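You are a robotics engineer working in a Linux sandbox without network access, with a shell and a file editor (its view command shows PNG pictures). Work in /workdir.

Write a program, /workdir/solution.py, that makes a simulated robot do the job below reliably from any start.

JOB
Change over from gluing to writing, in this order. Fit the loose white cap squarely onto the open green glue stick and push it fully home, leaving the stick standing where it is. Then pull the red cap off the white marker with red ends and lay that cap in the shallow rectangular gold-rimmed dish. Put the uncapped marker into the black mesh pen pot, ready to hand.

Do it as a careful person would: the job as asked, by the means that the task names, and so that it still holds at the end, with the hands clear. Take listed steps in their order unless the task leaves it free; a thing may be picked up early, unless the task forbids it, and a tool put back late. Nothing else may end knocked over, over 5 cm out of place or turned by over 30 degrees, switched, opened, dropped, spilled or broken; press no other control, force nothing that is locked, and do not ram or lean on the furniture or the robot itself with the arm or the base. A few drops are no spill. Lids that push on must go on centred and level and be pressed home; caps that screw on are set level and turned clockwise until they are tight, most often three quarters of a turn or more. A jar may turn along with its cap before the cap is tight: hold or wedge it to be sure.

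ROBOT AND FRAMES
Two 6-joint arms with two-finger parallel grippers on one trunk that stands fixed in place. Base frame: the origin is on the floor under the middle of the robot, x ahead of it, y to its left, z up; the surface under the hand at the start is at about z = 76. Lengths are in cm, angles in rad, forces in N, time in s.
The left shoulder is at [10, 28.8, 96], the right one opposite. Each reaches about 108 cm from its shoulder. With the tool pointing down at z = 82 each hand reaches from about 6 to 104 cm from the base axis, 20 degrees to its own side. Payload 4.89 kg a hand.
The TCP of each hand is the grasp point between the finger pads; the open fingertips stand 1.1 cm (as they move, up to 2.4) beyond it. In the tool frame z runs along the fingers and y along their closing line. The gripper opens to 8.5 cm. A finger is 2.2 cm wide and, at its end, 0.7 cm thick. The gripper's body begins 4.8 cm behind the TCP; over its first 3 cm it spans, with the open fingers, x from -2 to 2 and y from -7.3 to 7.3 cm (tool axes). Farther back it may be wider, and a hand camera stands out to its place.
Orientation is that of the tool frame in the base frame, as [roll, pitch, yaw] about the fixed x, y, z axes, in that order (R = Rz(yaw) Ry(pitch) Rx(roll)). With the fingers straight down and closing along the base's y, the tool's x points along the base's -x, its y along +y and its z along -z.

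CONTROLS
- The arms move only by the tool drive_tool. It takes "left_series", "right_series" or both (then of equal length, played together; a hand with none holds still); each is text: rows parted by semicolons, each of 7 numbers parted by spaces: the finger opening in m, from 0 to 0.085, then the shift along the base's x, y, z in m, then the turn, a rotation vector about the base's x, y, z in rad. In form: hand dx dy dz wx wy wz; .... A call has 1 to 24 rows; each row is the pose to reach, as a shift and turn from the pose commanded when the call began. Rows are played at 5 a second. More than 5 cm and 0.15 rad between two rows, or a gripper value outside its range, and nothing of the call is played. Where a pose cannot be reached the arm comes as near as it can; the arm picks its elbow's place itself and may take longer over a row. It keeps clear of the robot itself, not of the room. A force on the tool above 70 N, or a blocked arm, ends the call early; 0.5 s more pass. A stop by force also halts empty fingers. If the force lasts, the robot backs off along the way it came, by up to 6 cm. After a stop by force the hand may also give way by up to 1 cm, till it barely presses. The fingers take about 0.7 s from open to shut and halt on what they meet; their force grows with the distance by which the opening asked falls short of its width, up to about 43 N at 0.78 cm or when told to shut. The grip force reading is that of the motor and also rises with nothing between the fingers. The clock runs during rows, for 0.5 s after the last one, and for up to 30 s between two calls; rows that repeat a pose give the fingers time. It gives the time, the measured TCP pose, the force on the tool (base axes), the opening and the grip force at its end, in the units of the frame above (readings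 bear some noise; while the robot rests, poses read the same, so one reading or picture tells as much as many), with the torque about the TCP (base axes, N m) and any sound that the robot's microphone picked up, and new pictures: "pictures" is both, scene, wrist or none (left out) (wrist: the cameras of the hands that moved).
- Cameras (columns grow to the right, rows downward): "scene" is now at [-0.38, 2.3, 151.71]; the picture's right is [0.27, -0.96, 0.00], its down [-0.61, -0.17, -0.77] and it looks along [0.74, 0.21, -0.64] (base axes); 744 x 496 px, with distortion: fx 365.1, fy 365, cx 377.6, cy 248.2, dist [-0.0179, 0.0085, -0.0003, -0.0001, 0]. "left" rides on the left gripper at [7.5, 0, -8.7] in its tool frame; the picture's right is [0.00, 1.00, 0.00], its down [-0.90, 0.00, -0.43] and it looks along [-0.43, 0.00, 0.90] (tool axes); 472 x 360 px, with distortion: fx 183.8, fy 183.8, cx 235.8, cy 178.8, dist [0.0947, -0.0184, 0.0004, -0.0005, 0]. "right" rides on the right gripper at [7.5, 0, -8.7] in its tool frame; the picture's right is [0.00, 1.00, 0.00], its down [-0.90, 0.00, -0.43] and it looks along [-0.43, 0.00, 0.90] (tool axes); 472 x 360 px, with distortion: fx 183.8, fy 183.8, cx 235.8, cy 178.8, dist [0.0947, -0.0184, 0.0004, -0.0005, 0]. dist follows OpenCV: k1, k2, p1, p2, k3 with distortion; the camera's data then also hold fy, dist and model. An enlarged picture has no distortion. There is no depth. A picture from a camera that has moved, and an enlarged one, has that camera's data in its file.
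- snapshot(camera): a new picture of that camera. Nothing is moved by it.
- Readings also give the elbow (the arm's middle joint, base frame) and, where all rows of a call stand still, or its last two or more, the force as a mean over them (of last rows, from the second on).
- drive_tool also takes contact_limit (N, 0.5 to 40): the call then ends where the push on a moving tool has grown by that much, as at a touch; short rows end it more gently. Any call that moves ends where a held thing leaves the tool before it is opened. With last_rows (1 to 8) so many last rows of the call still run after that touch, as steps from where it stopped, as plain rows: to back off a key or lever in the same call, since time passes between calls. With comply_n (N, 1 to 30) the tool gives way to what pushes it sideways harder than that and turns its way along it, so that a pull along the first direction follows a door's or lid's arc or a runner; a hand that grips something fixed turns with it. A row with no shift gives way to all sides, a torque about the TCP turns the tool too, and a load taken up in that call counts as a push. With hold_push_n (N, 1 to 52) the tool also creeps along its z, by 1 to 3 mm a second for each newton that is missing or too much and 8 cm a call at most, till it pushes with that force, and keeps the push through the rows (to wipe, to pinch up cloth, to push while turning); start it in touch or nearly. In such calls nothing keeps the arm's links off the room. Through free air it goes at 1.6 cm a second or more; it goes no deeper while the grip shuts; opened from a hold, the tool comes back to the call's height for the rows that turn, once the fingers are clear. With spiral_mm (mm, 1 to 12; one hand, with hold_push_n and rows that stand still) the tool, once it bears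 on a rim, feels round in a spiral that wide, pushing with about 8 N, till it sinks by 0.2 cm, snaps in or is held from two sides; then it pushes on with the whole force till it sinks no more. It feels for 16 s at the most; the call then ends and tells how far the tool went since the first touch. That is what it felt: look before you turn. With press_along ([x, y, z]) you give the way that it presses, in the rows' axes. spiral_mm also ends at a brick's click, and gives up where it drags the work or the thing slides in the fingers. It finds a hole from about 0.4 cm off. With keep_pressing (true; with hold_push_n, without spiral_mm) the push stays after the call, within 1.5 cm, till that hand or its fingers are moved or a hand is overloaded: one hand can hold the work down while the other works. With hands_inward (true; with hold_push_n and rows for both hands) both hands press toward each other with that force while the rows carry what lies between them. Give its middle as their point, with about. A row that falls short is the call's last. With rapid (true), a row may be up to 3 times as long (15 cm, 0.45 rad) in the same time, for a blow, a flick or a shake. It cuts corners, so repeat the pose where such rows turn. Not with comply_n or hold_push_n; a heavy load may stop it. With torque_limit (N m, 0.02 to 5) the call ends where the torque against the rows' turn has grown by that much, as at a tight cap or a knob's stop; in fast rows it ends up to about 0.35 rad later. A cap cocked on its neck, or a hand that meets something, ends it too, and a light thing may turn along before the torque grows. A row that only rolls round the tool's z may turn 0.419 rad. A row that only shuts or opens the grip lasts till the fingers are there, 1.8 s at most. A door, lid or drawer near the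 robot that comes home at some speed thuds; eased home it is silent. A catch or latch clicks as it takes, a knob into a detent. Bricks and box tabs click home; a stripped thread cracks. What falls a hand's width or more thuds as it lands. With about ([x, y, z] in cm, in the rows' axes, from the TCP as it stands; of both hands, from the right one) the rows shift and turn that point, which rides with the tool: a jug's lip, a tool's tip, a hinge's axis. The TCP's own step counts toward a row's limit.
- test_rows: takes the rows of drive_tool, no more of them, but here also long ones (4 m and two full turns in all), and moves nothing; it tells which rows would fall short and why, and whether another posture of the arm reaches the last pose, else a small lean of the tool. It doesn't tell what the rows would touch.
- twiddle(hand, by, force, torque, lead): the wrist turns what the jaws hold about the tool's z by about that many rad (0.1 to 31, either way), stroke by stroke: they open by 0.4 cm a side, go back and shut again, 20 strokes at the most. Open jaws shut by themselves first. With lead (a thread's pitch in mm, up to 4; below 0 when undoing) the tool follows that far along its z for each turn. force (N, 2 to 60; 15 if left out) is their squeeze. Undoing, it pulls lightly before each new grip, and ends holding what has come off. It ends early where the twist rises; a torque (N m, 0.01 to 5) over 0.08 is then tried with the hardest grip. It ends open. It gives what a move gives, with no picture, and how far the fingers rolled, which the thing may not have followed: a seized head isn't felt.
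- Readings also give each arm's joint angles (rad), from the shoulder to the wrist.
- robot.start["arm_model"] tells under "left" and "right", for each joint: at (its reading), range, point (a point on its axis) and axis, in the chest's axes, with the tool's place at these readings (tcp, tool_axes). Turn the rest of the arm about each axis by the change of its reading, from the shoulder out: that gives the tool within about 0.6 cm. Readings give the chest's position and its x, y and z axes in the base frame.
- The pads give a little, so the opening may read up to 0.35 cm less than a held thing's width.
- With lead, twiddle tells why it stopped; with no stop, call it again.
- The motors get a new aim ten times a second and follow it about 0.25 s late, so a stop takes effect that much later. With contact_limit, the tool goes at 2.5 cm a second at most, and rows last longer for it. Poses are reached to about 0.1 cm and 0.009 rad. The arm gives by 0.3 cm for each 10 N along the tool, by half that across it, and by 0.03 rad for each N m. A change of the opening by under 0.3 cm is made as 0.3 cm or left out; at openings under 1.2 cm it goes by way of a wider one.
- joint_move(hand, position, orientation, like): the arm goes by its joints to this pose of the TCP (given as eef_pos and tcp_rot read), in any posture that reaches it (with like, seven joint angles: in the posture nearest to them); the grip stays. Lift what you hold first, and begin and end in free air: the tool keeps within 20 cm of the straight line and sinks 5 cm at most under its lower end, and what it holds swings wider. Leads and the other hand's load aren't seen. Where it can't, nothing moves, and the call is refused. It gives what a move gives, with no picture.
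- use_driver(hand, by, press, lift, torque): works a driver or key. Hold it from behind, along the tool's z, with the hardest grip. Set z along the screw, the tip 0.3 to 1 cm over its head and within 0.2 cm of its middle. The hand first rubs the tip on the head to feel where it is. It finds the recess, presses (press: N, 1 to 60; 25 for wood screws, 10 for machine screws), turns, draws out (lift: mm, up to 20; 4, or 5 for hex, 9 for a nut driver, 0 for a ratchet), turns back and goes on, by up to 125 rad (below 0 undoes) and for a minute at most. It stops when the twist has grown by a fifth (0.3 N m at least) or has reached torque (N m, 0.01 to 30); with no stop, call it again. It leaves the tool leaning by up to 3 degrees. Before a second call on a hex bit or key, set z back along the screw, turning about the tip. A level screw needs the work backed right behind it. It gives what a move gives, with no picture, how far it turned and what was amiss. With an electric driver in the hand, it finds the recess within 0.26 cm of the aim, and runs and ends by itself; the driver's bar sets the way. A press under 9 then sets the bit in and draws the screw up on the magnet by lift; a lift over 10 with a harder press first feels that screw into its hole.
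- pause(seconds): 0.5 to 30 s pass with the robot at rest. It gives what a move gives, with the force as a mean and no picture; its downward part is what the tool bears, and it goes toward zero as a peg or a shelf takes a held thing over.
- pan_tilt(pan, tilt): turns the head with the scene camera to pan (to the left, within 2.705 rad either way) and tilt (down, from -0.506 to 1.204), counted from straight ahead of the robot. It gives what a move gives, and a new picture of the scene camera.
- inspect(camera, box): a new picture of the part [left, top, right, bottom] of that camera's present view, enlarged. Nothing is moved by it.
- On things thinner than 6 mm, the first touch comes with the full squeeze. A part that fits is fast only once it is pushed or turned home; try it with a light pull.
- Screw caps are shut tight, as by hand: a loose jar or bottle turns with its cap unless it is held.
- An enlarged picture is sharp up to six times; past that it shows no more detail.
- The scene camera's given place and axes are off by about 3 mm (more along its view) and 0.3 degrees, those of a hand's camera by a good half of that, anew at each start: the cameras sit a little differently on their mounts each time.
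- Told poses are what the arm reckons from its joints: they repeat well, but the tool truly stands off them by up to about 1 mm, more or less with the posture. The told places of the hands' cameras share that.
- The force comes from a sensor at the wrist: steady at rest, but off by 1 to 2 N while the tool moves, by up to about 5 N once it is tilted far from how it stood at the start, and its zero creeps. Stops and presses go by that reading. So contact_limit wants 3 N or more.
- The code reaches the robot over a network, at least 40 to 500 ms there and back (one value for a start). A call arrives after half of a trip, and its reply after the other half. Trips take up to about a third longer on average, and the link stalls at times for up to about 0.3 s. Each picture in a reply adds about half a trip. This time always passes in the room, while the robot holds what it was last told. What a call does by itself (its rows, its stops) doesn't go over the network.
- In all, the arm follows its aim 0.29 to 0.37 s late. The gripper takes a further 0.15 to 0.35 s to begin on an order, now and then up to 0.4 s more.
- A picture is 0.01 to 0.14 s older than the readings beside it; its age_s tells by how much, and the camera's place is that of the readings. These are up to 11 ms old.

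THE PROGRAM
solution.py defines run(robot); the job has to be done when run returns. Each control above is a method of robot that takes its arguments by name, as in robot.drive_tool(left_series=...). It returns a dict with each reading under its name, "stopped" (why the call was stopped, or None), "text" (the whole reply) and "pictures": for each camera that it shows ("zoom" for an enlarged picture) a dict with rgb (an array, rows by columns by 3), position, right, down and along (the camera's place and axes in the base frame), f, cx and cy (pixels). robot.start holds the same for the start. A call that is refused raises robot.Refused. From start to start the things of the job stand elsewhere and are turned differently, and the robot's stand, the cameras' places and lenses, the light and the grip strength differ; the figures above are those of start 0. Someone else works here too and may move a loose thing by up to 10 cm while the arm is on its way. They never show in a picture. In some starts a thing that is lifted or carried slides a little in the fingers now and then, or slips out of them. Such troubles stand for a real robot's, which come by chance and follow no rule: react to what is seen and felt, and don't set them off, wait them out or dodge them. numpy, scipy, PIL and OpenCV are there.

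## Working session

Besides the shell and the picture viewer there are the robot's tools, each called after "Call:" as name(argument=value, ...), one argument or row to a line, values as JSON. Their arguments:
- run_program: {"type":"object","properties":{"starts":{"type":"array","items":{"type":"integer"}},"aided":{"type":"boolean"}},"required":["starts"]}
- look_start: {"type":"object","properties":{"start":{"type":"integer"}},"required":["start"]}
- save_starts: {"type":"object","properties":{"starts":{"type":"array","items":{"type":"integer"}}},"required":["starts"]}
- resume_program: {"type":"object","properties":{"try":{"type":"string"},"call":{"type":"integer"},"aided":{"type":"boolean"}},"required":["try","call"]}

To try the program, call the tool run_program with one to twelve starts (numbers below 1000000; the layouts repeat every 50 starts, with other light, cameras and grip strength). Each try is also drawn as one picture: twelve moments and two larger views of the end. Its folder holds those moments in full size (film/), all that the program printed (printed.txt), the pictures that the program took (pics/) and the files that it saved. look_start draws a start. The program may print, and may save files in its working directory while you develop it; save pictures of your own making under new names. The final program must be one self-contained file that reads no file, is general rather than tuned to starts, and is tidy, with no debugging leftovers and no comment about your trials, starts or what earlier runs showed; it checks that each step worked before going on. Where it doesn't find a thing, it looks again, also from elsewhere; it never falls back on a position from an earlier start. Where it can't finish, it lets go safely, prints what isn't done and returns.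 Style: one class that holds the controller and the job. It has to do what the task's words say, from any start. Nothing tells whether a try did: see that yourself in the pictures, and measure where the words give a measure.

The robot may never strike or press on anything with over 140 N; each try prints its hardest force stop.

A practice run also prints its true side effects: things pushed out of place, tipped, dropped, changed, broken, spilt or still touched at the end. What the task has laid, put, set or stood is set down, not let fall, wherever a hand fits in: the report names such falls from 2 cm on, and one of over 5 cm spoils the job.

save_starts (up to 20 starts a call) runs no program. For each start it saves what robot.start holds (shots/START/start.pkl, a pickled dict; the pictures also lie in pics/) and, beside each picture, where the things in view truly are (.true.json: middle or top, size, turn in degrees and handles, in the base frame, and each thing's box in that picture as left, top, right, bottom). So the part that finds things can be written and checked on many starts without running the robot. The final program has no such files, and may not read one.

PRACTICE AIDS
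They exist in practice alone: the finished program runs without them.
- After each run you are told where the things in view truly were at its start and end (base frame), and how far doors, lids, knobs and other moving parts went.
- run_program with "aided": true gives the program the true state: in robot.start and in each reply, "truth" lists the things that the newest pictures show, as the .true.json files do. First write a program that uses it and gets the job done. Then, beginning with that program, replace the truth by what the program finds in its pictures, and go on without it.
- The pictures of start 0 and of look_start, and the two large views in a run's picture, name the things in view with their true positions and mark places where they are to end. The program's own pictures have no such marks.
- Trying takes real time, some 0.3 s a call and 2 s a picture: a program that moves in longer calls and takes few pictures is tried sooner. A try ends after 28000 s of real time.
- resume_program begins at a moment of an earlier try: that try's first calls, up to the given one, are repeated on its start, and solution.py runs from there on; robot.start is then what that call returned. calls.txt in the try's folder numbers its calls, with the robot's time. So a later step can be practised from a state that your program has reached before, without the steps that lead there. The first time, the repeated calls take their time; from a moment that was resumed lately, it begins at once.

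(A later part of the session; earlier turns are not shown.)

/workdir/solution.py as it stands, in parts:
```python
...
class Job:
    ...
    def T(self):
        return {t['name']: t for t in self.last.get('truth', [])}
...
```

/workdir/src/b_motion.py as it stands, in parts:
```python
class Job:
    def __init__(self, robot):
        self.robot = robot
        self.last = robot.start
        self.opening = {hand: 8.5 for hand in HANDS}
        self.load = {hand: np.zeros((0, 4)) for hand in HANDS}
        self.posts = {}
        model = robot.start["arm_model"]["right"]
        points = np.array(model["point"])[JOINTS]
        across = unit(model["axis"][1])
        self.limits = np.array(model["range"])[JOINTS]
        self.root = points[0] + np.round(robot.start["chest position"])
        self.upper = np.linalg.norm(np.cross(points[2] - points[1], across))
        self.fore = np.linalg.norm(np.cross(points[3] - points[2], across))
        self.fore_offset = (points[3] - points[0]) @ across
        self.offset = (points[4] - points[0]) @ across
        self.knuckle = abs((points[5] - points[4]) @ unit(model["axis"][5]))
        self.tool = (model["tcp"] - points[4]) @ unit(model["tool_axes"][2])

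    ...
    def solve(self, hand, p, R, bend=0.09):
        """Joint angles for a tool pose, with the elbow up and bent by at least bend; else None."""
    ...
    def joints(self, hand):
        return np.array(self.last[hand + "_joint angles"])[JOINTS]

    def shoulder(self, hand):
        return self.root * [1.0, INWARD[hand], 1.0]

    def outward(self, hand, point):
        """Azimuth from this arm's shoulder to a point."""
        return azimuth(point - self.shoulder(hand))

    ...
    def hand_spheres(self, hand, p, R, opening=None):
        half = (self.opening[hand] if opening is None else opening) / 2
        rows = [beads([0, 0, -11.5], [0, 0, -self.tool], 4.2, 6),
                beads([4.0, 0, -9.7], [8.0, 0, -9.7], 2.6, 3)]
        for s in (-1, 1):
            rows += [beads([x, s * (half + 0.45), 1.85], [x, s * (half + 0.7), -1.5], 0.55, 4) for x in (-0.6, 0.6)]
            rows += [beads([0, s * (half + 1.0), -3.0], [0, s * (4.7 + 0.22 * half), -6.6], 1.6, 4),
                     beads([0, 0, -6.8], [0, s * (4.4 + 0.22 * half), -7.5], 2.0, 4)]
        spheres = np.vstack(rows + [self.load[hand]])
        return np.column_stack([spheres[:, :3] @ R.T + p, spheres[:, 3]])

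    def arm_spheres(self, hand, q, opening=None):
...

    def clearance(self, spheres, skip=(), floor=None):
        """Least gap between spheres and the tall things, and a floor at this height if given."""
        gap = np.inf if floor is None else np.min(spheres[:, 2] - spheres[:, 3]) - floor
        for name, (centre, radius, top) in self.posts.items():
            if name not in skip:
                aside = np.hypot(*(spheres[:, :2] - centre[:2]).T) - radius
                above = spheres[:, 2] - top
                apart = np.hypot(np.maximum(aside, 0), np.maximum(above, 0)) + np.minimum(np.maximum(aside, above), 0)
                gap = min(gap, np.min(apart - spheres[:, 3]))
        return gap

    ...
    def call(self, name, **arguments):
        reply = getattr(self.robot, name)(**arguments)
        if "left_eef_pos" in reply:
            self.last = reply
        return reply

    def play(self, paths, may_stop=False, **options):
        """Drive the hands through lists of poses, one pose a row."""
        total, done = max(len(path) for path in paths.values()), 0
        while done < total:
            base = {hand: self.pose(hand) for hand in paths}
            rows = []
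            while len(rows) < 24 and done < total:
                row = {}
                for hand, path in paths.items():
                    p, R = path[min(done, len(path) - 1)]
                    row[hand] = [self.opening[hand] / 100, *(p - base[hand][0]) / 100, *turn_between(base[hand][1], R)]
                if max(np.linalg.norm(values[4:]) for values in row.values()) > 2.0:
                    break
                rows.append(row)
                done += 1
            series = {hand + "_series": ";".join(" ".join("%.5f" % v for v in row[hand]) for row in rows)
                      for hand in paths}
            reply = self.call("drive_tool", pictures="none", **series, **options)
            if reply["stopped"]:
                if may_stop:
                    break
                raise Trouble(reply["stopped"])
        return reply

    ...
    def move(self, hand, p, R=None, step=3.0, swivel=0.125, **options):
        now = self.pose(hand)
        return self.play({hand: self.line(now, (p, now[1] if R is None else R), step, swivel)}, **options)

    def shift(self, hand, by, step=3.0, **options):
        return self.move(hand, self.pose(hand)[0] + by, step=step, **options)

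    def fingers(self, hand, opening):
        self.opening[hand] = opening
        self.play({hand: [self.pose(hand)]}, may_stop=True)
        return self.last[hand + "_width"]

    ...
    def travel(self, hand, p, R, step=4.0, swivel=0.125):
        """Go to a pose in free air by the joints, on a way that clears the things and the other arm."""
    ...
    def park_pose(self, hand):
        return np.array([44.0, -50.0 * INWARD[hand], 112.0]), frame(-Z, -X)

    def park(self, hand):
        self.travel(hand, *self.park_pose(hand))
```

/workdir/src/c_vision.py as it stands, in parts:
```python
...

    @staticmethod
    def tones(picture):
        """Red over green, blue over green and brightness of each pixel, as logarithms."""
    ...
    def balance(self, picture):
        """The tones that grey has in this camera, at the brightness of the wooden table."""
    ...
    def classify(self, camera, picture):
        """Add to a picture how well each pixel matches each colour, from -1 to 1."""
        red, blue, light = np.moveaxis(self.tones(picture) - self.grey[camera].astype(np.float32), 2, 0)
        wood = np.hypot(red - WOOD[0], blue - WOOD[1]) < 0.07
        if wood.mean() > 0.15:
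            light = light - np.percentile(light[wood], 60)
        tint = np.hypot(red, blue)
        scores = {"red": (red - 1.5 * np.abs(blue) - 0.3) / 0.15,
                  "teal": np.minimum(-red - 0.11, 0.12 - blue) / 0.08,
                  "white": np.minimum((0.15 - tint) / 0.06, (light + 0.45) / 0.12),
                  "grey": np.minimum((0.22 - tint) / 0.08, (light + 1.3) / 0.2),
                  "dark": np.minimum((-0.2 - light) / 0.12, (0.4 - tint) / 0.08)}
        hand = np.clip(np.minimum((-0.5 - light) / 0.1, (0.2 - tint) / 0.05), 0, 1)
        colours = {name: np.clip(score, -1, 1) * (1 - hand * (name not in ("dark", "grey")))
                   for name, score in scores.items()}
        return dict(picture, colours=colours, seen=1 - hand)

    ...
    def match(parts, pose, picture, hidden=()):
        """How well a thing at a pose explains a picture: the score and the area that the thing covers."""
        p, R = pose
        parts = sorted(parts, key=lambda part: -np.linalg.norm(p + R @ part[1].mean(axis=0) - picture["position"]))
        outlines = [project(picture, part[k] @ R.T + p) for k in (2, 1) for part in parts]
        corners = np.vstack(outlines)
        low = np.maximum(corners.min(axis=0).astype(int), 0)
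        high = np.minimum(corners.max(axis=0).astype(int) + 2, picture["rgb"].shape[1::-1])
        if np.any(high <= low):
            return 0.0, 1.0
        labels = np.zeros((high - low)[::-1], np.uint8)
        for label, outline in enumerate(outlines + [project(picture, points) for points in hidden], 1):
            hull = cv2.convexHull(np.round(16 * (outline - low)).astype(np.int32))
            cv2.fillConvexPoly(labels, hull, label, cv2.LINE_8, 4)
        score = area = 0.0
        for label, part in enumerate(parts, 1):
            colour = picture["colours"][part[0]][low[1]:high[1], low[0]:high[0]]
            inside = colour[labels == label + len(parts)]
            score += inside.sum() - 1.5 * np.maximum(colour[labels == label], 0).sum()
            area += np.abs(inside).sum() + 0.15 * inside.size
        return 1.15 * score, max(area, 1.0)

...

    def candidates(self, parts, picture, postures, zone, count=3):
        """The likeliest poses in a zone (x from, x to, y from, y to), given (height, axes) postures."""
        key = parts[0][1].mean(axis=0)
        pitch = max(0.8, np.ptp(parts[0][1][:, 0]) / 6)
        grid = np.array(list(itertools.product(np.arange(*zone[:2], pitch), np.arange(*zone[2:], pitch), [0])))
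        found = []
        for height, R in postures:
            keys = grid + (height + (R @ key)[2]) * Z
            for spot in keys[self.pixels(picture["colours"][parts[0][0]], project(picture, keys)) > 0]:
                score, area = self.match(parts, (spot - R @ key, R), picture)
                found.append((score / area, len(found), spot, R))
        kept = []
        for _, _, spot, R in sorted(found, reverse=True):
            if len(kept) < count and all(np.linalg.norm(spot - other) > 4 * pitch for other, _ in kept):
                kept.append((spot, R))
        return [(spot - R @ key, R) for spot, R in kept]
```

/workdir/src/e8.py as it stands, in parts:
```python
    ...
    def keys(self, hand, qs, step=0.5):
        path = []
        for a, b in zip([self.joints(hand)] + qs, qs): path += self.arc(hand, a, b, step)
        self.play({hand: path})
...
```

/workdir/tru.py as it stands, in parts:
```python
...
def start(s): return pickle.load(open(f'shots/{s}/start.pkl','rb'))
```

```bash
cd /workdir; cat src/e8.py; cat src/e8b.py; cat src/x_dev.py; cat src/z_resume.py; cat src/e9.py
```

```text
    def nib_pose(self, hand, bearing, radius, height, pitch, roll):
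        z = heading(bearing + self.skew * roll * INWARD[hand], pitch)
        R = turn(-INWARD[hand] * roll * z) @ frame(z, Z)
        return at_height(self.shoulder(hand) + radius * heading(bearing), height) - R @ self.pin, R
    def longest(self, hand, bearing, height, pitch, roll, limit=130):
        low, high = 105.0, limit
        if self.solve(hand, *self.nib_pose(hand, bearing, high, height, pitch, roll), 0.06) is not None: return high
        for _ in range(10):
            mid = (low + high) / 2
            if self.solve(hand, *self.nib_pose(hand, bearing, mid, height, pitch, roll), 0.06) is None: high = mid
            else: low = mid
        return low
    def key(self, hand, bearing, height, pitch, roll, limit=130):
        r = self.longest(hand, bearing, height, pitch, roll, limit)
        return self.solve(hand, *self.nib_pose(hand, bearing, r, height, pitch, roll), 0.05)
    def keys(self, hand, qs, step=0.5):
        path = []
        for a, b in zip([self.joints(hand)] + qs, qs): path += self.arc(hand, a, b, step)
        self.play({hand: path})
    def nib(self, hand):
        p, R = self.pose(hand); return p + R @ self.pin
    def setup(self):
        np.set_printoptions(precision=2, suppress=True, linewidth=150)
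        dish, stick, pot, B = CFG
        self.posts = {'stick': (np.array(stick), 1.35, 85.4), 'pot': (np.array(pot), POT_R, TABLE + POT_H)}
        self.bite = 0.6; self.skew = 0.06
        self.pin = np.array([0.3, 0, FINGERTIP]) + (MARKER_L - self.bite) * np.array([np.sin(DIP), 0, np.cos(DIP)])
        self.front = dish[0] - 5.6; self.wall = dish[1] - INWARD[B] * 7.9
        return B, OTHER[B]
    def bearing(self, B, aside):
        e = np.array([self.front, self.wall + INWARD[B] * aside, 0]) - self.shoulder(B)
        return azimuth(e), np.hypot(*e[:2])
    def first(self):
        B, A = self.setup()
        way = unit([0, 1, 0.012]); tail = self.tv('red marker') - 6.1 * way
        self.park(B)
        room, (p, R), spot, lean = max(self.rod_grips(A, tail, way, np.arange(4.5, 12.1, 0.5), np.radians([0, -20, 20]), 3.4),
                                       key=lambda g: min(g[0], 2) - 0.05 * abs(g[2] - 6.5) - abs(g[3]))
        self.opening[A] = 3.4
        self.travel(A, p + 9 * Z, R); self.log('hover', self.tv('red marker'))
        self.move(A, p, R, step=2); self.log('w', self.fingers(A, 0), self.last[A + '_grasp_force'], self.rel(A, 'red marker'))
        th, wh = self.carry(A, tail, way, 13.25, 0.85)
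        self.shift(A, 9 * Z)
        tail, way = self.meeting(B)
        self.travel(A, *self.holding_pose(th, wh, tail, way))
        self.load[A] = self.load[A][:0]
        self.log('tail', self.take_tail(B, tail, way, self.bite), self.rel(B, 'red marker'))
        th, wh = self.carry(B, tail, way, 14.3, 0.9)
        self.fingers(A, 3.4)
        self.move(A, tail + 11.5 * way + 1.5 * Z, frame(-Z, self.pose(A)[1][:, 0]), step=2)
        self.log('cap', self.fingers(A, 0), self.rel(B, 'red marker'), self.capinfo())
        d0 = (self.pose(A)[0] - self.pose(B)[0]) @ way
        self.shift(A, 0.9 * way, step=0.3); self.log('pop', (self.pose(A)[0] - self.pose(B)[0]) @ way - d0)
        for i in range(3):
            err = 1.04 - ((self.pose(A)[0] - self.pose(B)[0]) @ way - d0)
            if abs(err) < 0.025: break
            self.shift(A, err * way)
        self.log('gap', i, (self.pose(A)[0] - self.pose(B)[0]) @ way - d0)
        self.fingers(A, 3.6); self.shift(A, 5 * Z); self.park(A)
        b, r = self.bearing(B, 2.0)
        self.travel(B, *self.nib_pose(B, b, r - 1, 83.5, np.radians(28), 0.15), step=3, swivel=0.1)
        self.call('snapshot', camera=B)
        self.log('near', self.rel(B, 'red marker'), self.capinfo(), 'model', self.pin - 6.1 * np.array([np.sin(DIP), 0, np.cos(DIP)]))
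    def st(self, B, tag):
        t = self.T().get('red marker cap'); n = self.nib(B)
        f = lambda v: '(%.1f %.1f %.1f)' % (v[0] - self.front, (v[1] - self.wall) * INWARD[B], v[2])
        print(tag, 'nib', f(n), 'cap', t and (f(t['centre']), t['tilt'], t['yaw']), *[l for l in self.last['text'].split('\n') if 'heard' in l])
    def run(self):
        if self.last['time_s'] < 1: self.first()
        B, A = self.setup(); self.opening[B] = 0
        self.second(B)

    def zoomat(self, cam, P, half):
        pic = self.call('snapshot', camera=cam)['pictures'][cam]
        d = P - pic['position']; z = d @ pic['along']
        u, v = d @ pic['right'] / z * pic['f'] + pic['cx'], d @ pic['down'] / z * pic['f'] + pic['cy']
        a = half * pic['f'] / z; b = a * 0.76
        return self.call('inspect', camera=cam, box=[int(u - a), int(v - b), int(u + a), int(v + b)])
    def second(self, B):
        pitch = np.radians(27)
        b, r = self.bearing(B, 1.7)
        def at(depth, h): return self.key(B, b, h, pitch, 0.15, r + depth)
        self.st(B, 'start')
        for d, h in ((2.5, 79.3), (1.4, 79.15), (0.9, 79.15), (0.9, 79.8), (1.4, 79.8), (2.5, 79.7), (2.5, 79.2), (2.5, 78.8), (1.2, 78.9), (0.5, 79.1)):
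            self.keys(B, [at(d, h)]); self.st(B, 'go')
        self.keys(B, [self.key(B, self.bearing(B, 6)[0], 83, pitch, 0.15, r - 1)], 1); self.st(B, 'end')
        self.zoomat(B, np.array([self.front + 2, self.wall + 4 * INWARD[B], 77.5]), 6)
CFG = ((125.8, 0.7), (63.6, 3.0), (67.8, -5.5), 'left')
    # ---- dev ----
    def T(self):
        return {t['name']: t for t in self.last.get('truth', [])}
    def tv(self, name):
        t = self.T().get(name)
        return None if t is None else np.array(t['centre'])
    def log(self, tag, *a):
        print('%5.0f' % self.last['time_s'], tag, *a, *[l for l in self.last['text'].split('\n') if 'heard' in l])
    def rel(self, hand, name):
        p, R = self.pose(hand); v = self.tv(name)
        return None if v is None else (v - p) @ R
    def capinfo(self, dish=None):
        T = self.T(); t = T.get('red marker cap')
        if t is None: return 'no cap'
        s = 'cap %s tilt %s' % (t['centre'], t.get('tilt'))
        if 'red marker' in T: s += ' droop %d' % (t.get('tilt', 0) - T['red marker'].get('tilt', 0))
        return s

ARM = {'point': [[6.0, -42.0, 0.0], [-0.84, -30.01, 0.0], [-0.84, -30.01, 0.0], [11.02, -38.33, 42.05], [44.96, -18.95, 45.1], [38.67, -7.93, 45.1], [47.37, -2.98, 35.11]], 'axis': [[0.0, 0.0, 1.0], [-0.4957, 0.8685, 0.0], [0.0, 0.0, 0.0], [-0.4957, 0.8685, 0.0], [0.4957, -0.8685, 0.0], [-0.8685, -0.4957, -0.0008], [0.0015, -0.0011, -1.0]], 'range': [[-2.9671, 2.9671], [-1.6581, 1.9548], [0.0, 0.0], [0.0349, 2.8623], [-1.1519, 4.7648], [-2.9671, 2.9671], [-3.0543, 3.0543]], 'tcp': [47.39, -2.99, 20.9], 'tool_axes': [[-1.0, 0.0022, -0.0015], [0.0022, 1.0, -0.0011], [0.0015, -0.0011, -1.0]]}
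def run(robot):
    robot.start.setdefault('arm_model', {'right': ARM})
    robot.start.setdefault('chest position', [0, 0, 96])
    Job(robot).run()
    def park_pose(self, hand):
        return np.array([36.0, -66.0 * INWARD[hand], 112.0]), frame(-Z, -X)
    def run(self):
        import pickle
        for h in HANDS: self.park(h)
        r = self.call('pan_tilt', pan=0.0, tilt=0.75); pic = r['pictures']['scene']; T = self.T()
        out = {'full': pic, 'truth': T, 'start': self.robot.start['pictures']}
        for name, half in (('glue stick', 8), ('glue stick cap', 6), ('red marker', 10), ('pen pot', 11), ('gold-rimmed dish', 14)):
            if name not in T: print('hidden', name); continue
            P = np.array(T[name]['centre']); (u, v), = project(pic, P); a = half * pic['f'] / ((P - pic['position']) @ pic['along']); a = max(a, 42)
            out[name] = self.call('inspect', camera='scene', box=[int(u - 1.5 * a), int(v - a), int(u + 1.5 * a), int(v + a)])['pictures']['zoom']
        pickle.dump(out, open('survey.pkl', 'wb'))
```

```bash
cd /workdir; cat tru.py; cat t7.py; cat mont.py; cat show.sh; cat shots/0/pics/000_scene.true.json | head -c 4000; ls runs; ls runs/021* | head -30
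```

```text
import json,pickle,numpy as np
def truth(s):
    T={}
    for c in ['scene','left','right']:
        for t in json.load(open(f'shots/{s}/pics/000_{c}.true.json'))['things']: T[t['name']]=t
    return T
def start(s): return pickle.load(open(f'shots/{s}/start.pkl','rb'))
import numpy as np,time,sys
from tru import *
exec(open('src/a_head.py').read()+open('src/b_motion.py').read()+open('src/c_vision.py').read())
np.set_printoptions(precision=1,suppress=True,linewidth=170)
up=[(TABLE,np.eye(3))]
for s in range(int(sys.argv[1]),int(sys.argv[2])):
    class R: start=start(s)
    j=Job(R); T=truth(s); c=lambda n: np.array(T[n]['centre']) if n in T else np.full(3,np.nan)
    j.grey={k:j.balance(R.start['pictures'][k]) for k in ('scene','left','right')}
    pic=j.classify('scene',R.start['pictures']['scene']); out='%2d'%s; t=time.time()
    for kind,name,post in (('stick','glue stick',up),('lid','glue stick cap',up),('marker','red marker',[(TABLE+0.75,frame(heading(a),Z)) for a in np.arange(0,6.28,0.2618)]),('pot','pen pot',up)):
        res=[j.fit(SHAPES[kind],p,[pic],turns=[Z] if kind=='marker' else []) for p in j.candidates(SHAPES[kind],pic,post,(36,100,-62,56))]
        res.sort(key=lambda r:-r[1])
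        if not res: out+=' %s none'%kind; continue
        (p,Rr),q=res[0]; e=(p+(Rr[:,2]*6.1 if kind=='marker' else 0)-c(name))[:2]
        out+=' %s %s q%.2f/%.2f'%(kind,e,q,res[1][1] if len(res)>1 else -1)
    print(out,'t%.1f'%(time.time()-t))
import sys,cv2,numpy as np
# mont.py out cols width files...
out,cols,w=sys.argv[1],int(sys.argv[2]),int(sys.argv[3]); ims=[]
for f in sys.argv[4:]:
    im=cv2.imread(f); h=int(w*0.72); s=min(w/im.shape[1],h/im.shape[0]); im=cv2.resize(im,None,fx=s,fy=s,interpolation=cv2.INTER_AREA if s<1 else cv2.INTER_CUBIC)
    t=np.zeros((h,w,3),np.uint8); t[:im.shape[0],:im.shape[1]]=im[:h,:w]
    p=f.split('/'); lab=(p[1] if len(p)>2 else '')+' '+p[-1][:-4]
    cv2.putText(t,lab,(3,12),0,0.4,(0,255,255),1); ims.append(t)
while len(ims)%cols: ims.append(ims[0]*0)
cv2.imwrite(out,np.vstack([np.hstack(ims[i:i+cols]) for i in range(0,len(ims),cols)]))
#!/bin/bash
for d in "$@"; do echo "== $d"; cat runs/$d/printed.txt | cut -c1-220; done
{"time_s": 0.0, "things": [{"name": "glue stick", "centre": [52.3, 33.2, 80.1], "size": [2.5, 2.5, 8.3], "yaw": -137.0, "tilt": 0, "foot_top_z": [76.0, 84.3], "box": [311, 306, 324, 334]}, {"name": "red marker", "centre": [60.1, 9.1, 76.8], "size": [1.4, 1.4, 12.2], "yaw": 0.0, "tilt": 89, "foot_top_z": [75.8, 77.7], "box": [404, 319, 441, 332]}, {"name": "gold-rimmed dish", "centre": [115.8, 0.7, 77.1], "size": [15.8, 11.2, 1.8], "yaw": -90.0, "tilt": 0, "foot_top_z": [76.2, 78.0], "box": [446, 199, 492, 224]}, {"name": "pen pot", "centre": [73.7, -23.0, 80.9], "size": [8.0, 8.0, 9.8], "yaw": 25.0, "tilt": 0, "foot_top_z": [76.0, 85.8], "box": [528, 276, 573, 325]}, {"name": "glue stick cap", "centre": [62.0, 27.0, 77.3], "size": [2.7, 2.6, 2.7], "yaw": -90.0, "tilt": 0, "foot_top_z": [76.0, 78.7], "box": [349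, 298, 359, 311]}]}003_start0
004_start0
005_start0
006_start0
007_start0
008_start0
009_start0
010_start0
011_start0
012_start0
013_start0
014_start1
014_start12
015_start12
016_start17
017_start17
018_start17
019_start17
020_start17
021_start17
022_start11
022_start32
022_start36
022_start7
calls.txt
film
film.png
pics
printed.txt
solution.py
```

View /workdir/start0/pics/000_scene.png

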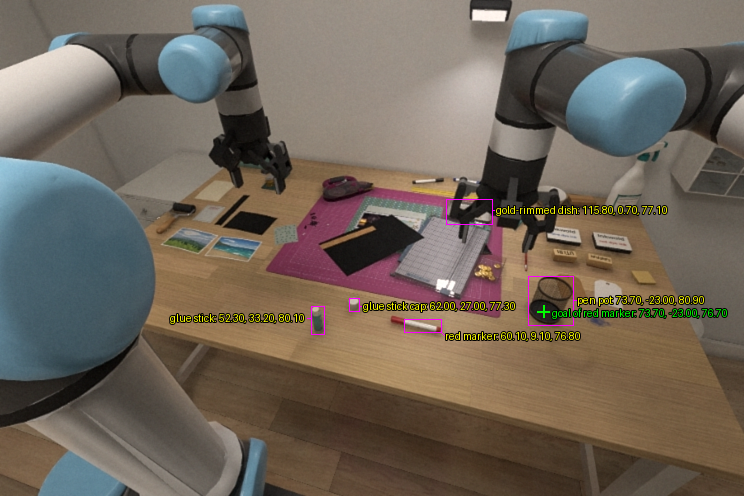

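```bash
cd /workdir; ls runs/021_start17/pics runs/020_start17/pics runs/022_start7/pics runs/016_start17/pics | tr '\n' ' '; cat runs/014_start1/printed.txt | cut -c1-200 | tail; cat runs/014_start1/calls.txt | cut -c1-160 | head -20; python3 -c "
import pickle,cv2,numpy as np
for s in (7,11):
    d=pickle.load(open(f'runs/022_start{s}/survey.pkl','rb')); cv2.imwrite(f'v/d{s}.png',d['gold-rimmed dish']['rgb'][...,::-1]); print({k:(v if k!='rgb' else v.shape) for k,v in d['gold-rimmed dish'].items()})
"
```

```text
runs/016_start17/pics: 000_left.json 000_left.png 000_right.json 000_right.png 000_scene.json 000_scene.png  runs/020_start17/pics: 032_left.json 032_left.png 056_left.json 056_left.png 057_zoom.json 057_zoom.png  runs/021_start17/pics: 053_left.json 053_left.png 054_zoom.json 054_zoom.png  runs/022_start7/pics: 000_left.json 000_left.png 000_right.json 000_right.png 000_scene.json 000_scene.png 004_scene.json 004_scene.png 005_zoom.json 005_zoom.png 006_zoom.json 006_zoom.png 007_zoom.json 007_zoom.png 008_zoom.json 008_zoom.png     ~~~~~~~~~~~~~~^^
  File "solution.py", line 396, in run
    self.travel(A, *self.holding_pose(th, wh, tail, way)); self.call('snapshot', camera='scene')
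    ~~~~~~~~~~~^^^^^^^^^^^^^^^^^^^^^^^^^^^^^^^^^^^^^^^^^^
  File "solution.py", line 281, in travel
    self.play({hand: path[:-1] + [(p, R)]})
    ~~~~~~~~~^^^^^^^^^^^^^^^^^^^^^^^^^^^^^^
  File "solution.py", line 211, in play
    raise Trouble(reply["stopped"])
<run_path>.Trouble: stopped in row 11 (right hand): the held thing left the tool; the commanded pose is now the measured one
1 2.8 s drive_tool
2 6.8 s drive_tool
3 9.1 s drive_tool
4 10.8 s drive_tool
5 12.7 s drive_tool
6 15.6 s drive_tool
{'position': array([-3.2000e-01, -2.0000e-02,  1.5119e+02]), 'right': array([-0.0017, -1.    ,  0.    ]), 'down': array([-0.6826,  0.0012, -0.7308]), 'along': array([ 0.7308, -0.0013, -0.6826]), 'f': 1705.3, 'cx': 446.2, 'cy': 605.4, 'age_s': 0.101, 'rgb': (500, 744, 3)}
{'position': array([-3.2000e-01,  1.0000e-02,  1.5118e+02]), 'right': array([ 6.e-04, -1.e+00,  0.e+00]), 'down': array([-6.829e-01, -4.000e-04, -7.305e-01]), 'along': array([ 7.305e-01,  4.000e-04, -6.829e-01]), 'f': 1770.7, 'cx': 316.2, 'cy': 682.1, 'age_s': 0.034, 'rgb': (500, 744, 3)}
```

```bash
cd /workdir; python3 mont.py v/m.png 2 620 v/d7.png v/d11.png runs/021_start17/pics/054_zoom.png runs/020_start17/pics/032_left.png
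```

```text
(no output)
```

View /workdir/v/m.png

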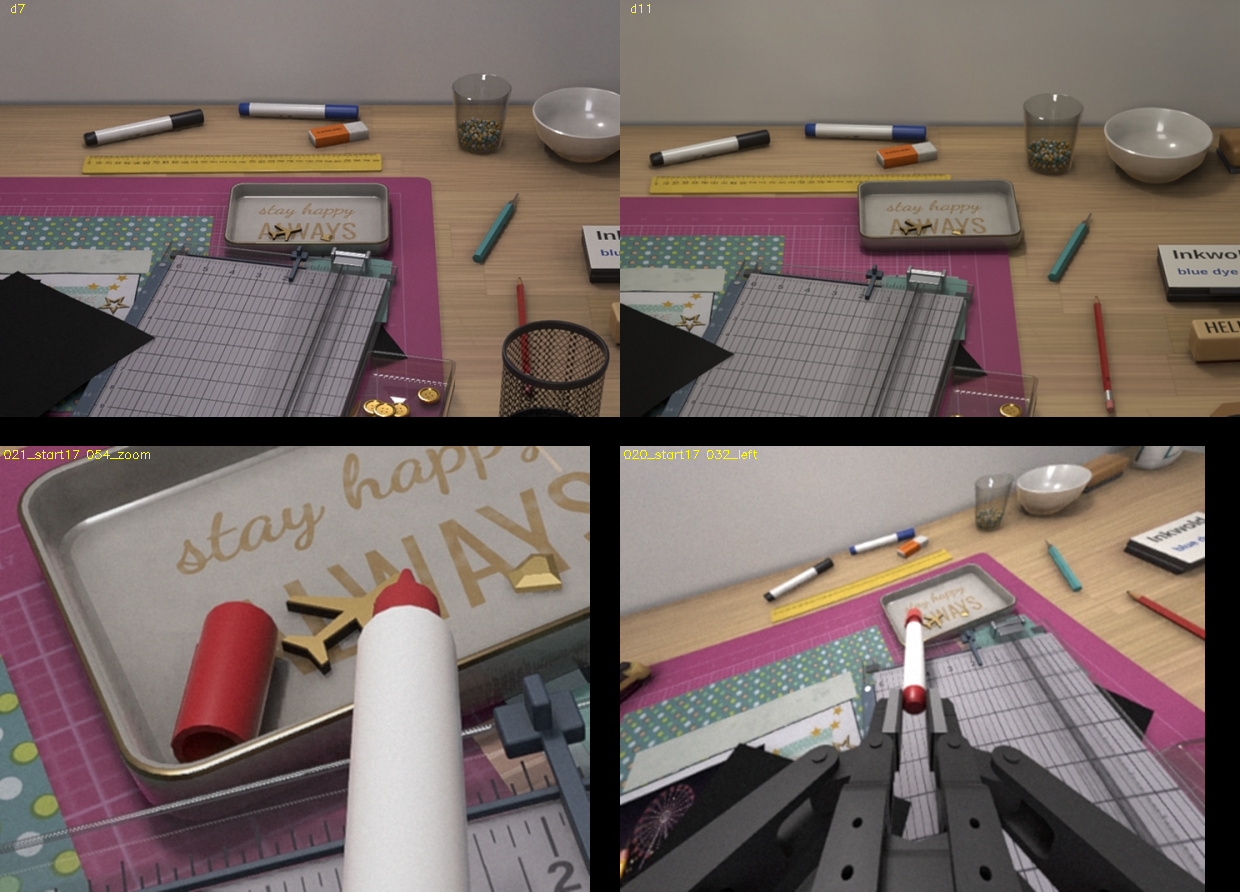

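```bash
cd /workdir; mkdir -p old; cp -r src old/src_v1; cat > src/a_head.py <<'EOF'
import itertools

import cv2
import numpy as np
from scipy.spatial.transform import Rotation

X, Y, Z = np.eye(3)
HANDS = ("left", "right")
OTHER = {"left": "right", "right": "left"}
INWARD = {"left": -1.0, "right": 1.0}
JOINTS = [0, 1, 3, 4, 5, 6]
CAMERA_AXES = ("right", "down", "along")

# Sizes in cm.
TABLE = 76.0
FINGERTIP = 2.35
FOREARM_R, WRIST_R = 6.0, 5.0
STICK_R, STICK_H, CAPPED_H = 1.25, 8.3, 9.35
LID_R, LID_H = 1.32, 2.7
MARKER_R, MARKER_L, BARREL_END = 0.7, 12.2, 9.55
CAP_R, CAP_L = 0.85, 3.7
POT_R, POT_H, POT_FLOOR = 4.0, 9.8, 0.7
DISH_HALF, DISH_CORNER, DISH_RIM, DISH_FLOOR = np.array([5.6, 7.9]), 1.5, 78.0, 76.6
HOVER = 10.0

# Holding the marker by its tail.
DIP = np.radians(12)  # the fingers point down by this much more than the marker
GAP = 1.04  # drawn out this far, the cap is off its seat and only hangs on the nose
ROLLS = (0.15, 0.85)  # rolling the hand between these angles walks the cap off the nose
DEEP = 4.5  # how far past the dish's rim the nib goes where the arm allows

WOOD = np.array([0.15, -0.245])  # the table's red and blue over green, as logarithms


def unit(v):
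    v = np.asarray(v, float)
    return v / np.linalg.norm(v)


def heading(angle, slope=0.0):
    """Unit vector at this azimuth that points down by slope."""
    return np.array([np.cos(angle) * np.cos(slope), np.sin(angle) * np.cos(slope), -np.sin(slope)])


def azimuth(v):
    return np.arctan2(v[1], v[0])


def turn(vector):
    return cv2.Rodrigues(np.asarray(vector, float))[0]


def turn_between(start, end):
    return Rotation.from_matrix(end @ start.T).as_rotvec()


def frame(z, x):
    """Axes with this z and with x as near as may be to the given one."""
    z = unit(z)
    x = unit(x - z * np.dot(x, z))
    return np.column_stack([x, np.cross(z, x), z])


def compose(outer, inner):
    """A pose (place, axes) given within another, in the frame of that other."""
    return outer[0] + outer[1] @ inner[0], outer[1] @ inner[1]


def inverse(pose):
    return -pose[0] @ pose[1], pose[1].T


def at_height(xy, z):
    return np.array([xy[0], xy[1], z], float)


def beads(start, end, radius, count):
    """Spheres (x, y, z, r) in a row."""
    return np.column_stack([np.linspace(start, end, count), np.full(count, radius)])


def project(picture, points):
    """Pixels of points in a camera's picture."""
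    rays = np.atleast_2d(points) - picture["position"]
    flat = np.column_stack([rays @ picture["right"], rays @ picture["down"]])
    flat /= np.maximum(rays @ picture["along"], 1.0)[:, None]
    if picture.get("dist") is not None:
        square = np.minimum((flat ** 2).sum(axis=1, keepdims=True), 3.0)
        flat *= 1 + picture["dist"][0] * square + picture["dist"][1] * square ** 2
    return flat * picture["f"] + [picture["cx"], picture["cy"]]


RING = np.array([heading(angle) for angle in np.linspace(0.01, 2 * np.pi + 0.01, 24, endpoint=False)])


def drum(colour, start, end, radius, end_radius=None):
    """A round part along a thing's z: its colour, its outline points and those of a margin around it."""
    end_radius = end_radius or radius
    return colour, *(np.vstack([(radius + m) * RING + (start - m) * Z, (end_radius + m) * RING + (end + m) * Z])
                     for m in (0, 0.25 + 0.1 * radius))


def tray(colour):
    """The dish's opening as such a part."""
    corners = np.sign(RING) * [*(DISH_HALF - DISH_CORNER), 0]
    return colour, corners + (DISH_CORNER - 0.2) * RING, corners + (DISH_CORNER + 1.0) * RING


def lying(radius, span, floor=TABLE):
    """Postures (height, axes) of a round thing on its side."""
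    return [(floor + radius, frame(heading(angle), Z)) for angle in np.arange(0, span - 0.1, np.pi / 12)]


UPRIGHT = [(TABLE, np.eye(3))]
BODY = [drum("teal", 1.0, 6.65, STICK_R), drum("white", 0, 1.0, STICK_R)]
BARREL = [drum("white", 1.3, BARREL_END, MARKER_R), drum("red", 0, 1.3, MARKER_R)]
NOSE = [drum("red", BARREL_END, 10.7, 0.53), drum("red", 10.7, MARKER_L, 0.5, 0.08)]

# For each thing: its parts, its radius and length, how it may rest, and how well it must match a picture.
KINDS = {name: dict(zip(("parts", "radius", "length", "postures", "match"), row)) for name, *row in [
    ("stick", BODY + [drum("white", 6.65, STICK_H, 1.0, 0.9)], STICK_R, STICK_H, UPRIGHT, 0.3),
    ("capped stick", BODY + [drum("white", 6.65, CAPPED_H, LID_R)], LID_R, CAPPED_H, UPRIGHT, 0.3),
    ("lid", [drum("white", 0, LID_H, LID_R)], LID_R, LID_H, UPRIGHT, 0.4),
    ("marker", [drum("red", BARREL_END, BARREL_END + CAP_L, CAP_R)] + BARREL, CAP_R, BARREL_END + CAP_L,
     lying(0.75, 2 * np.pi), 0.4),
    ("bare marker", BARREL + NOSE, MARKER_R, MARKER_L, lying(MARKER_R, 2 * np.pi), 0.4),
    ("cap", [drum("red", 0, CAP_L, CAP_R)], CAP_R, CAP_L, lying(CAP_R, np.pi), 0.5),
    ("pot", [drum("dark", 0, POT_H, POT_R)], POT_R, POT_H, UPRIGHT, 0.4),
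    ("dish", [tray("grey")], 0.0, 0.0, [(DISH_RIM, np.eye(3))], 0.4)]}


class Trouble(Exception):
    """A step did not work."""


EOF
python3 - <<'EOF'
s=open('/workdir/src/b_motion.py').read()
s=s.replace('''        self.load = {hand: np.zeros((0, 4)) for hand in HANDS}
        self.posts = {}
''','''        self.things = {}  # poses of the things that stand or lie free, by name
        self.held = {}  # for a hand: the name of what it holds and its pose in the tool's frame
        self.heard = ""
        pictures = robot.start["pictures"]
        self.grey = {camera: self.balance(picture) for camera, picture in pictures.items()}
        self.mounts = {hand: self.carried(pictures[hand], inverse(self.pose(hand))) for hand in HANDS}
        self.head = pictures["scene"]
''')
s=s.replace('''        spheres = np.vstack(rows + [self.load[hand]])
''','''        if hand in self.held:
            name, (foot, axes) = self.held[hand]
            rows.append(beads(foot + 0.5 * axes[:, 2], foot + KINDS[name]["length"] * axes[:, 2],
                              KINDS[name]["radius"], 10))
        spheres = np.vstack(rows)
''')
a=s.index('    def clearance('); b=s.index('    @staticmethod\n    def apart')
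s=s[:a]+'''    def posts(self, skip):
        """The things on the table as upright cylinders (x, y, radius, top)."""
        rows = [np.zeros(4)]
        for name, (p, R) in self.things.items():
            if name not in skip:
                radius, length, lean = KINDS[name]["radius"], KINDS[name]["length"], np.hypot(*R[:2, 2])
                for x, y, z in np.linspace(p, p + length * R[:, 2], 2 + int(length * lean)):
                    rows.append([x, y, radius, z + radius * lean])
        return np.array(rows)

    def clearance(self, spheres, skip=(), floor=0.0):
        """Least gap between spheres and the things on the table, and a floor at this height."""
        posts = self.posts(skip)
        aside = np.linalg.norm(spheres[:, None, :2] - posts[:, :2], axis=2) - posts[:, 2]
        above = spheres[:, None, 2] - posts[:, 3]
        gaps = np.hypot(np.maximum(aside, 0), np.maximum(above, 0)) + np.minimum(np.maximum(aside, above), 0)
        return np.min(np.minimum(gaps.min(axis=1), spheres[:, 2] - floor) - spheres[:, 3])

'''+s[b:]
s=s.replace('''            self.last = reply
        return reply
''','''            self.last = reply
        self.heard += "".join(line for line in reply["text"].splitlines() if "heard" in line)
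        return reply
''')
s=s.replace('''            if reply["stopped"]:
                if may_stop:
                    break
''','''            if reply["stopped"]:
                if may_stop and "left the tool" not in reply["stopped"]:
                    break
''')
a=s.index('    def park_pose(')
s=s[:a]+'''    def park(self, hand):
        spot = np.array([36.0, -66.0 * INWARD[hand], 112.0])
        if np.linalg.norm(self.pose(hand)[0] - spot) > 2:
            self.travel(hand, spot, frame(-Z, -X))

'''
open('/workdir/src/b_motion.py','w').write(s)

s=open('/workdir/src/c_vision.py').read()
a=s.index('        hand = np.clip('); b=s.index('    @staticmethod\n    def match')
s=s[:a]+'''        return dict(picture, colours={name: np.clip(score, -1, 1) for name, score in scores.items()})

    @staticmethod
    def carried(picture, pose):
        """A camera's data, with its place and axes carried along by a pose."""
        axes = {axis: pose[1] @ picture[axis] for axis in CAMERA_AXES}
        return dict(picture, position=pose[0] + pose[1] @ picture["position"], **axes)

    def look(self, camera, points=None):
        """A classified picture of all that a camera sees, or an enlarged one of these points."""
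        if points is None:
            return self.classify(camera, self.call("snapshot", camera=camera)["pictures"][camera])
        view = self.head if camera == "scene" else self.carried(self.mounts[camera], self.pose(camera))
        size = np.array(view["rgb"].shape[1::-1])
        pixels = project(view, points)
        half = size / 2 * np.clip(np.max((np.ptp(pixels, axis=0) + 36) / size), 1 / 6, 0.8)
        middle = np.clip((pixels.min(axis=0) + pixels.max(axis=0)) / 2, half, size - half)
        box = [int(edge) for edge in (*(middle - half), *(middle + half))]
        return self.classify(camera, self.call("inspect", camera=camera, box=box)["pictures"]["zoom"])

    @staticmethod
    def outlines(name, pose):
        return [part[2] @ pose[1].T + pose[0] for part in KINDS[name]["parts"]]

'''+s[b:]
s=s.replace("def candidates(self, parts, picture, postures, zone, count=3):","def candidates(self, parts, picture, postures, zone, hidden=(), count=4):")
s=s.replace("score, area = self.match(parts, (spot - R @ key, R), picture)","score, area = self.match(parts, (spot - R @ key, R), picture, hidden)")
s=s.replace('''        labels = np.zeros((high - low)[::-1], np.uint8)
        for label, outline in enumerate(outlines + [project(picture, points) for points in hidden], 1):
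''','''        labels = np.zeros((high - low)[::-1], np.uint8)
        for label, outline in enumerate(outlines + [project(picture, points) for points in hidden], 1):
''')
s=s.replace('''        score = area = 0.0
''','''        score, area = 0.0, 0.15 * cv2.contourArea(cv2.convexHull(np.float32(np.vstack(outlines[len(parts):]))))
''').replace("area += np.abs(inside).sum() + 0.15 * inside.size","area += np.abs(inside).sum()")
s+='''
    def others(self, name):
        """Outlines of the other known things, whose pixels say nothing about this one."""
        return [points for other, pose in self.things.items() if other not in (name, "pot", "dish")
                for points in self.outlines(other, pose)]

    def measure(self, name, camera, pose):
        """Fit a resting thing near this pose to an enlarged picture, and note it if it matches."""
        picture = self.look(camera, np.vstack(self.outlines(name, pose)))
        turns = [Z] if name == "dish" or pose[1][2, 2] ** 2 < 0.5 else []
        pose, quality = self.fit(KINDS[name]["parts"], pose, [picture], turns=turns, hidden=self.others(name))
        if quality > KINDS[name]["match"]:
            self.things[name] = pose
        return quality > KINDS[name]["match"]

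    def find(self, name, camera, zone):
        kind = KINDS[name]
        poses = self.candidates(kind["parts"], self.look(camera), kind["postures"], zone, self.others(name))
        return any(self.measure(name, camera, pose) for pose in poses)

    def look_from_above(self, hand, point):
        """Bring an empty hand's camera over a point, or as near to it as the arm reaches."""
        self.park(OTHER[hand])
        bearing = self.outward(hand, point)
        for pitch in np.radians([90, 75, 60, 45]):
            R = frame(heading(bearing, pitch), -heading(bearing) if pitch > 1.4 else Z)
            p = at_height(point, 96) - 38 * np.cos(pitch) * heading(bearing)
            if self.solve(hand, p, R, 0.25) is not None:
                self.opening[hand] = 8.5
                return self.travel(hand, p, R)
        raise Trouble("the %s hand cannot look at that place" % hand)

    def locate(self, name):
        """Search for a thing with the head's camera, then with those of the empty hands."""
        zone = (100, 142, -25, 25) if name == "dish" else (34, 108, -66, 66)
        self.things.pop(name, None)
        if self.find(name, "scene", zone):
            return
        for x, y in [(112, 0)] if name == "dish" else [(58, 28), (84, 20), (84, -20), (58, -28), (56, 0)]:
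            hand = "left" if y > 0 else "right"
            if not self.held:
                self.look_from_above(hand, np.array([x, y, TABLE]))
                if self.find(name, hand, zone):
                    return self.park(hand)
        raise Trouble("the %s is not to be seen" % name)

    def survey(self, *names):
        for hand in HANDS:
            self.park(hand)
        self.head = self.call("pan_tilt", pan=0.0, tilt=0.75)["pictures"]["scene"]
        self.things.clear()
        for name in names:
            self.locate(name)

    def confirm(self, name, hand):
        """Measure a thing anew with a hand's camera; gives how far it is from where it was taken to be."""
        before = self.things[name]
        x, y, _ = before[0]
        reach = 14 + KINDS[name]["length"]
        if not (self.measure(name, hand, before) or self.find(name, hand, (x - reach, x + reach, y - reach, y + reach))):
            raise Trouble("the %s is no longer where it was" % name)
        old, new = (np.vstack(self.outlines(name, pose)) for pose in (before, self.things[name]))
        return np.linalg.norm(new - old, axis=1).max()

'''
open('/workdir/src/c_vision.py','w').write(s)
EOF
cat > src/d_grip.py <<'EOF'
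    # ---- picking up and setting down ----

    def room_for(self, hand, pose, opening, skip=()):
        """The arm's clearance on the way down to a pose; None where it does not reach."""
        angles = [self.solve(hand, pose[0] + rise * Z, pose[1], 0.25) for rise in (0, 4, HOVER)]
        if any(q is None for q in angles):
            return None
        return min(self.clearance(self.arm_spheres(hand, q, opening), skip) for q in angles)

    def best_pose(self, offers, opening, skip=()):
        """Of (hand, pose, cost) offers, the hand and the pose with room enough and the least cost."""
        best = None
        for hand, pose, cost in sorted(offers, key=lambda offer: offer[2]):
            if best is not None and 2.0 - cost <= best[0]:
                break
            room = self.room_for(hand, pose, opening, skip)
            if room is not None and room > 0.1:
                merit = min(room, 2.0) - cost - 0.1 * abs(self.solve(hand, *pose)[5] - self.joints(hand)[5])
                if best is None or merit > best[0]:
                    best = merit, hand, pose
        if best is None:
            raise Trouble("there is no room for a hand")
        return best[1:]

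    @staticmethod
    def rod_grip(rod, spot, lean, side, tip_below):
        """Grip from above on a level rod, spot cm from its tail, the fingers leaning along it."""
        up, _, way = rod[1].T
        z = np.sin(lean) * way - np.cos(lean) * up
        past = (tip_below - 1.1 * abs(np.sin(lean))) / np.cos(lean)
        return rod[0] + spot * way + (past - FINGERTIP) * z, frame(z, side * way)

    def take(self, hand, name, pose):
        """Shut the fingers on a thing at this pose and note how it then lies between them."""
        width = self.fingers(hand, 0)
        if not 2 * min(KINDS[name]["radius"], MARKER_R if "marker" in name else 9) - 0.5 < width \
                < 2 * KINDS[name]["radius"] + 0.45:
            raise Trouble("the fingers did not get the %s" % name)
        foot, axes = compose(inverse(self.pose(hand)), pose)
        self.things.pop(name, None)
        self.held[hand] = name, (foot * [1, 0, 1], frame(axes[:, 2] * [1, 0, 1], axes[:, 0]))

    def release(self, hand, opening):
        self.held.pop(hand, None)
        self.fingers(hand, opening)

    def in_hand(self, hand):
        """Pose of what a hand holds."""
        return compose(self.pose(hand), self.held[hand][1])

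    def tool_for(self, hand, pose):
        """Tool pose that brings what a hand holds to this pose."""
        return compose(pose, inverse(self.held[hand][1]))

    def pick(self, name, offers, opening):
        """Pick a thing up by the best of the grips that offers() gives for where it lies; gives the hand."""
        hand, (p, R) = self.best_pose(offers(), opening, [name])
        for _ in range(4):
            self.park(OTHER[hand])
            self.opening[hand] = opening
            self.travel(hand, p + HOVER * Z, R)
            for other in list(self.things):
                if other != name and self.clearance(beads(p, p, 8, 1), set(self.things) - {other}) < 0:
                    self.confirm(other, hand)
            moved, looked = self.confirm(name, hand), hand
            hand, (p, R) = self.best_pose(offers(), opening, [name])
            if moved < 2.5 and hand == looked:
                break
        else:
            raise Trouble("the %s does not stay in one place" % name)
        self.travel(hand, p + HOVER * Z, R)
        self.move(hand, p, R, step=1.0, contact_limit=7)
        self.take(hand, name, self.things[name])
        self.shift(hand, HOVER * Z, step=2.0)
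        return hand

EOF
cat > src/e_glue.py <<'EOF'
    # ---- the glue stick ----

    def lid_grips(self):
        lid, stick = self.things["lid"][0], self.things["stick"][0]
        for hand in HANDS:
            if self.solve(hand, at_height(stick, TABLE + 16), frame(-Z, -X), 0.25) is not None:
                cost = 0.01 * np.linalg.norm(lid - self.shoulder(hand))
                for way in RING:
                    yield hand, (lid + (LID_H + 0.2) * Z, frame(-Z, way)), cost

    def aim_lid(self, hand):
        """Hold the lid just over the glue, in line with the stick."""
        for attempt in range(5):
            over = self.things["stick"][0] + (STICK_H + 1.0) * Z
            if attempt == 0:
                offers = [(hand, self.tool_for(hand, (over, frame(Z, way))), 0.0) for way in RING]
                _, (p, R) = self.best_pose(offers, 2 * LID_R, ["stick"])
                self.travel(hand, p + 3 * Z, R)
                self.confirm("stick", hand)
                continue
            self.move(hand, *self.tool_for(hand, (over, self.in_hand(hand)[1])), step=1.5)
            lid, stick = self.in_hand(hand), self.things["stick"]
            picture = self.look(hand, np.vstack(self.outlines("lid", lid) + self.outlines("stick", stick)))
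            self.dev_aim(hand, picture, lid, stick)
            return

    def cap_glue(self):
        self.survey("stick", "marker", "pot", "lid")
        hand = self.pick("lid", self.lid_grips, 5.0)
        self.aim_lid(hand)

EOF
cat > src/x_dev.py <<'EOF'

# ---- dev ----
import pickle, time
NAMES = {'stick': 'glue stick', 'capped stick': 'glue stick', 'lid': 'glue stick cap', 'marker': 'red marker', 'bare marker': 'red marker',
         'cap': 'red marker cap', 'pot': 'pen pot', 'dish': 'gold-rimmed dish'}
MID = {'stick': 4.15, 'capped stick': 4.15, 'lid': 1.35, 'marker': 6.1, 'bare marker': 6.1, 'cap': 1.85, 'pot': 4.9, 'dish': -0.9}
np.set_printoptions(precision=2, suppress=True, linewidth=170)
class Dev(Job):
    records = []; n = 0; T = {}; quality = 0
    def log(self, *a): print('%3d %4.0f' % (self.n, self.last['time_s']), *a)
    def call(self, name, **k):
        r = Job.call(self, name, **k); self.n += 1
        if r.get('truth'): self.T = {t['name']: t for t in r['truth']}
        h = [l for l in r['text'].split('\n') if 'heard' in l]
        if r.get('stopped') or h: self.log('   ', (r.get('stopped') or '')[:90], *h)
        return r
    def err(self, name, pose):
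        t = self.T.get(NAMES[name])
        if t is None: return 'notruth'
        return '%s tilt %s' % (pose[0] + MID[name] * pose[1][:, 2] - t['centre'], t['tilt'])
    def look(self, camera, points=None):
        p = Job.look(self, camera, points); self.pic = p; self.cam = camera
        return p
    def keep(self, tag, **k):
        p = {a: b for a, b in self.pic.items() if a != 'colours'}
        p['rgb'] = cv2.imencode('.png', p['rgb'])[1]
        self.records.append(dict(tag=tag, n=self.n, pic=p, cam=self.cam, grey=self.grey, T=dict(self.T), things=dict(self.things), held=dict(self.held),
                                 tools={h: self.pose(h) for h in HANDS}, **k))
    def fit(self, *a, **k):
        r = Job.fit(self, *a, **k); self.fitted = r; return r
    def measure(self, name, camera, pose):
        ok = Job.measure(self, name, camera, pose)
        self.log('measure', name, camera, 'q %.2f' % self.fitted[1], '' if ok else 'REJECT', self.err(name, self.fitted[0]))
        self.keep('measure', name=name, pose=pose)
        return ok
    def take(self, hand, name, pose):
        try: Job.take(self, hand, name, pose)
        finally: self.log('take', hand, name, 'w', self.last[hand + '_width'], 'F', self.last[hand + '_grasp_force'], self.err(name, self.in_hand(hand)) if hand in self.held else '')
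    def dev_aim(self, hand, picture, lid, stick):
        self.keep('aim', lid=lid, stick=stick); self.log('aim lid', self.err('lid', lid), 'stick', self.err('stick', stick))
def run(robot):
    j = Dev(robot)
    try: j.run()
    finally:
        pickle.dump(j.records, open('rec.pkl', 'wb')); print('cpu %.0f' % time.process_time())
EOF
cat > src/t_run.py <<'EOF'
    def run(self):
        self.cap_glue()
EOF
cat > mk.sh <<'EOF'
#!/bin/bash
cd /workdir/src; cat a_head.py b_motion.py c_vision.py d_grip.py e_glue.py "$@" x_dev.py > ../solution.py; python3 -m py_compile ../solution.py
EOF
./mk.sh t_run.py; python3 -c "
from tru import *
s=start(0); print(s['pictures']['left'].keys(), type(s['pictures']['left']['position']), s['pictures']['left']['dist'])"
```

```text
dict_keys(['position', 'right', 'down', 'along', 'f', 'cx', 'cy', 'fy', 'dist', 'model', 'age_s', 'rgb']) <class 'numpy.ndarray'> [ 0.0947 -0.0184  0.0004 -0.0005  0.    ]
```

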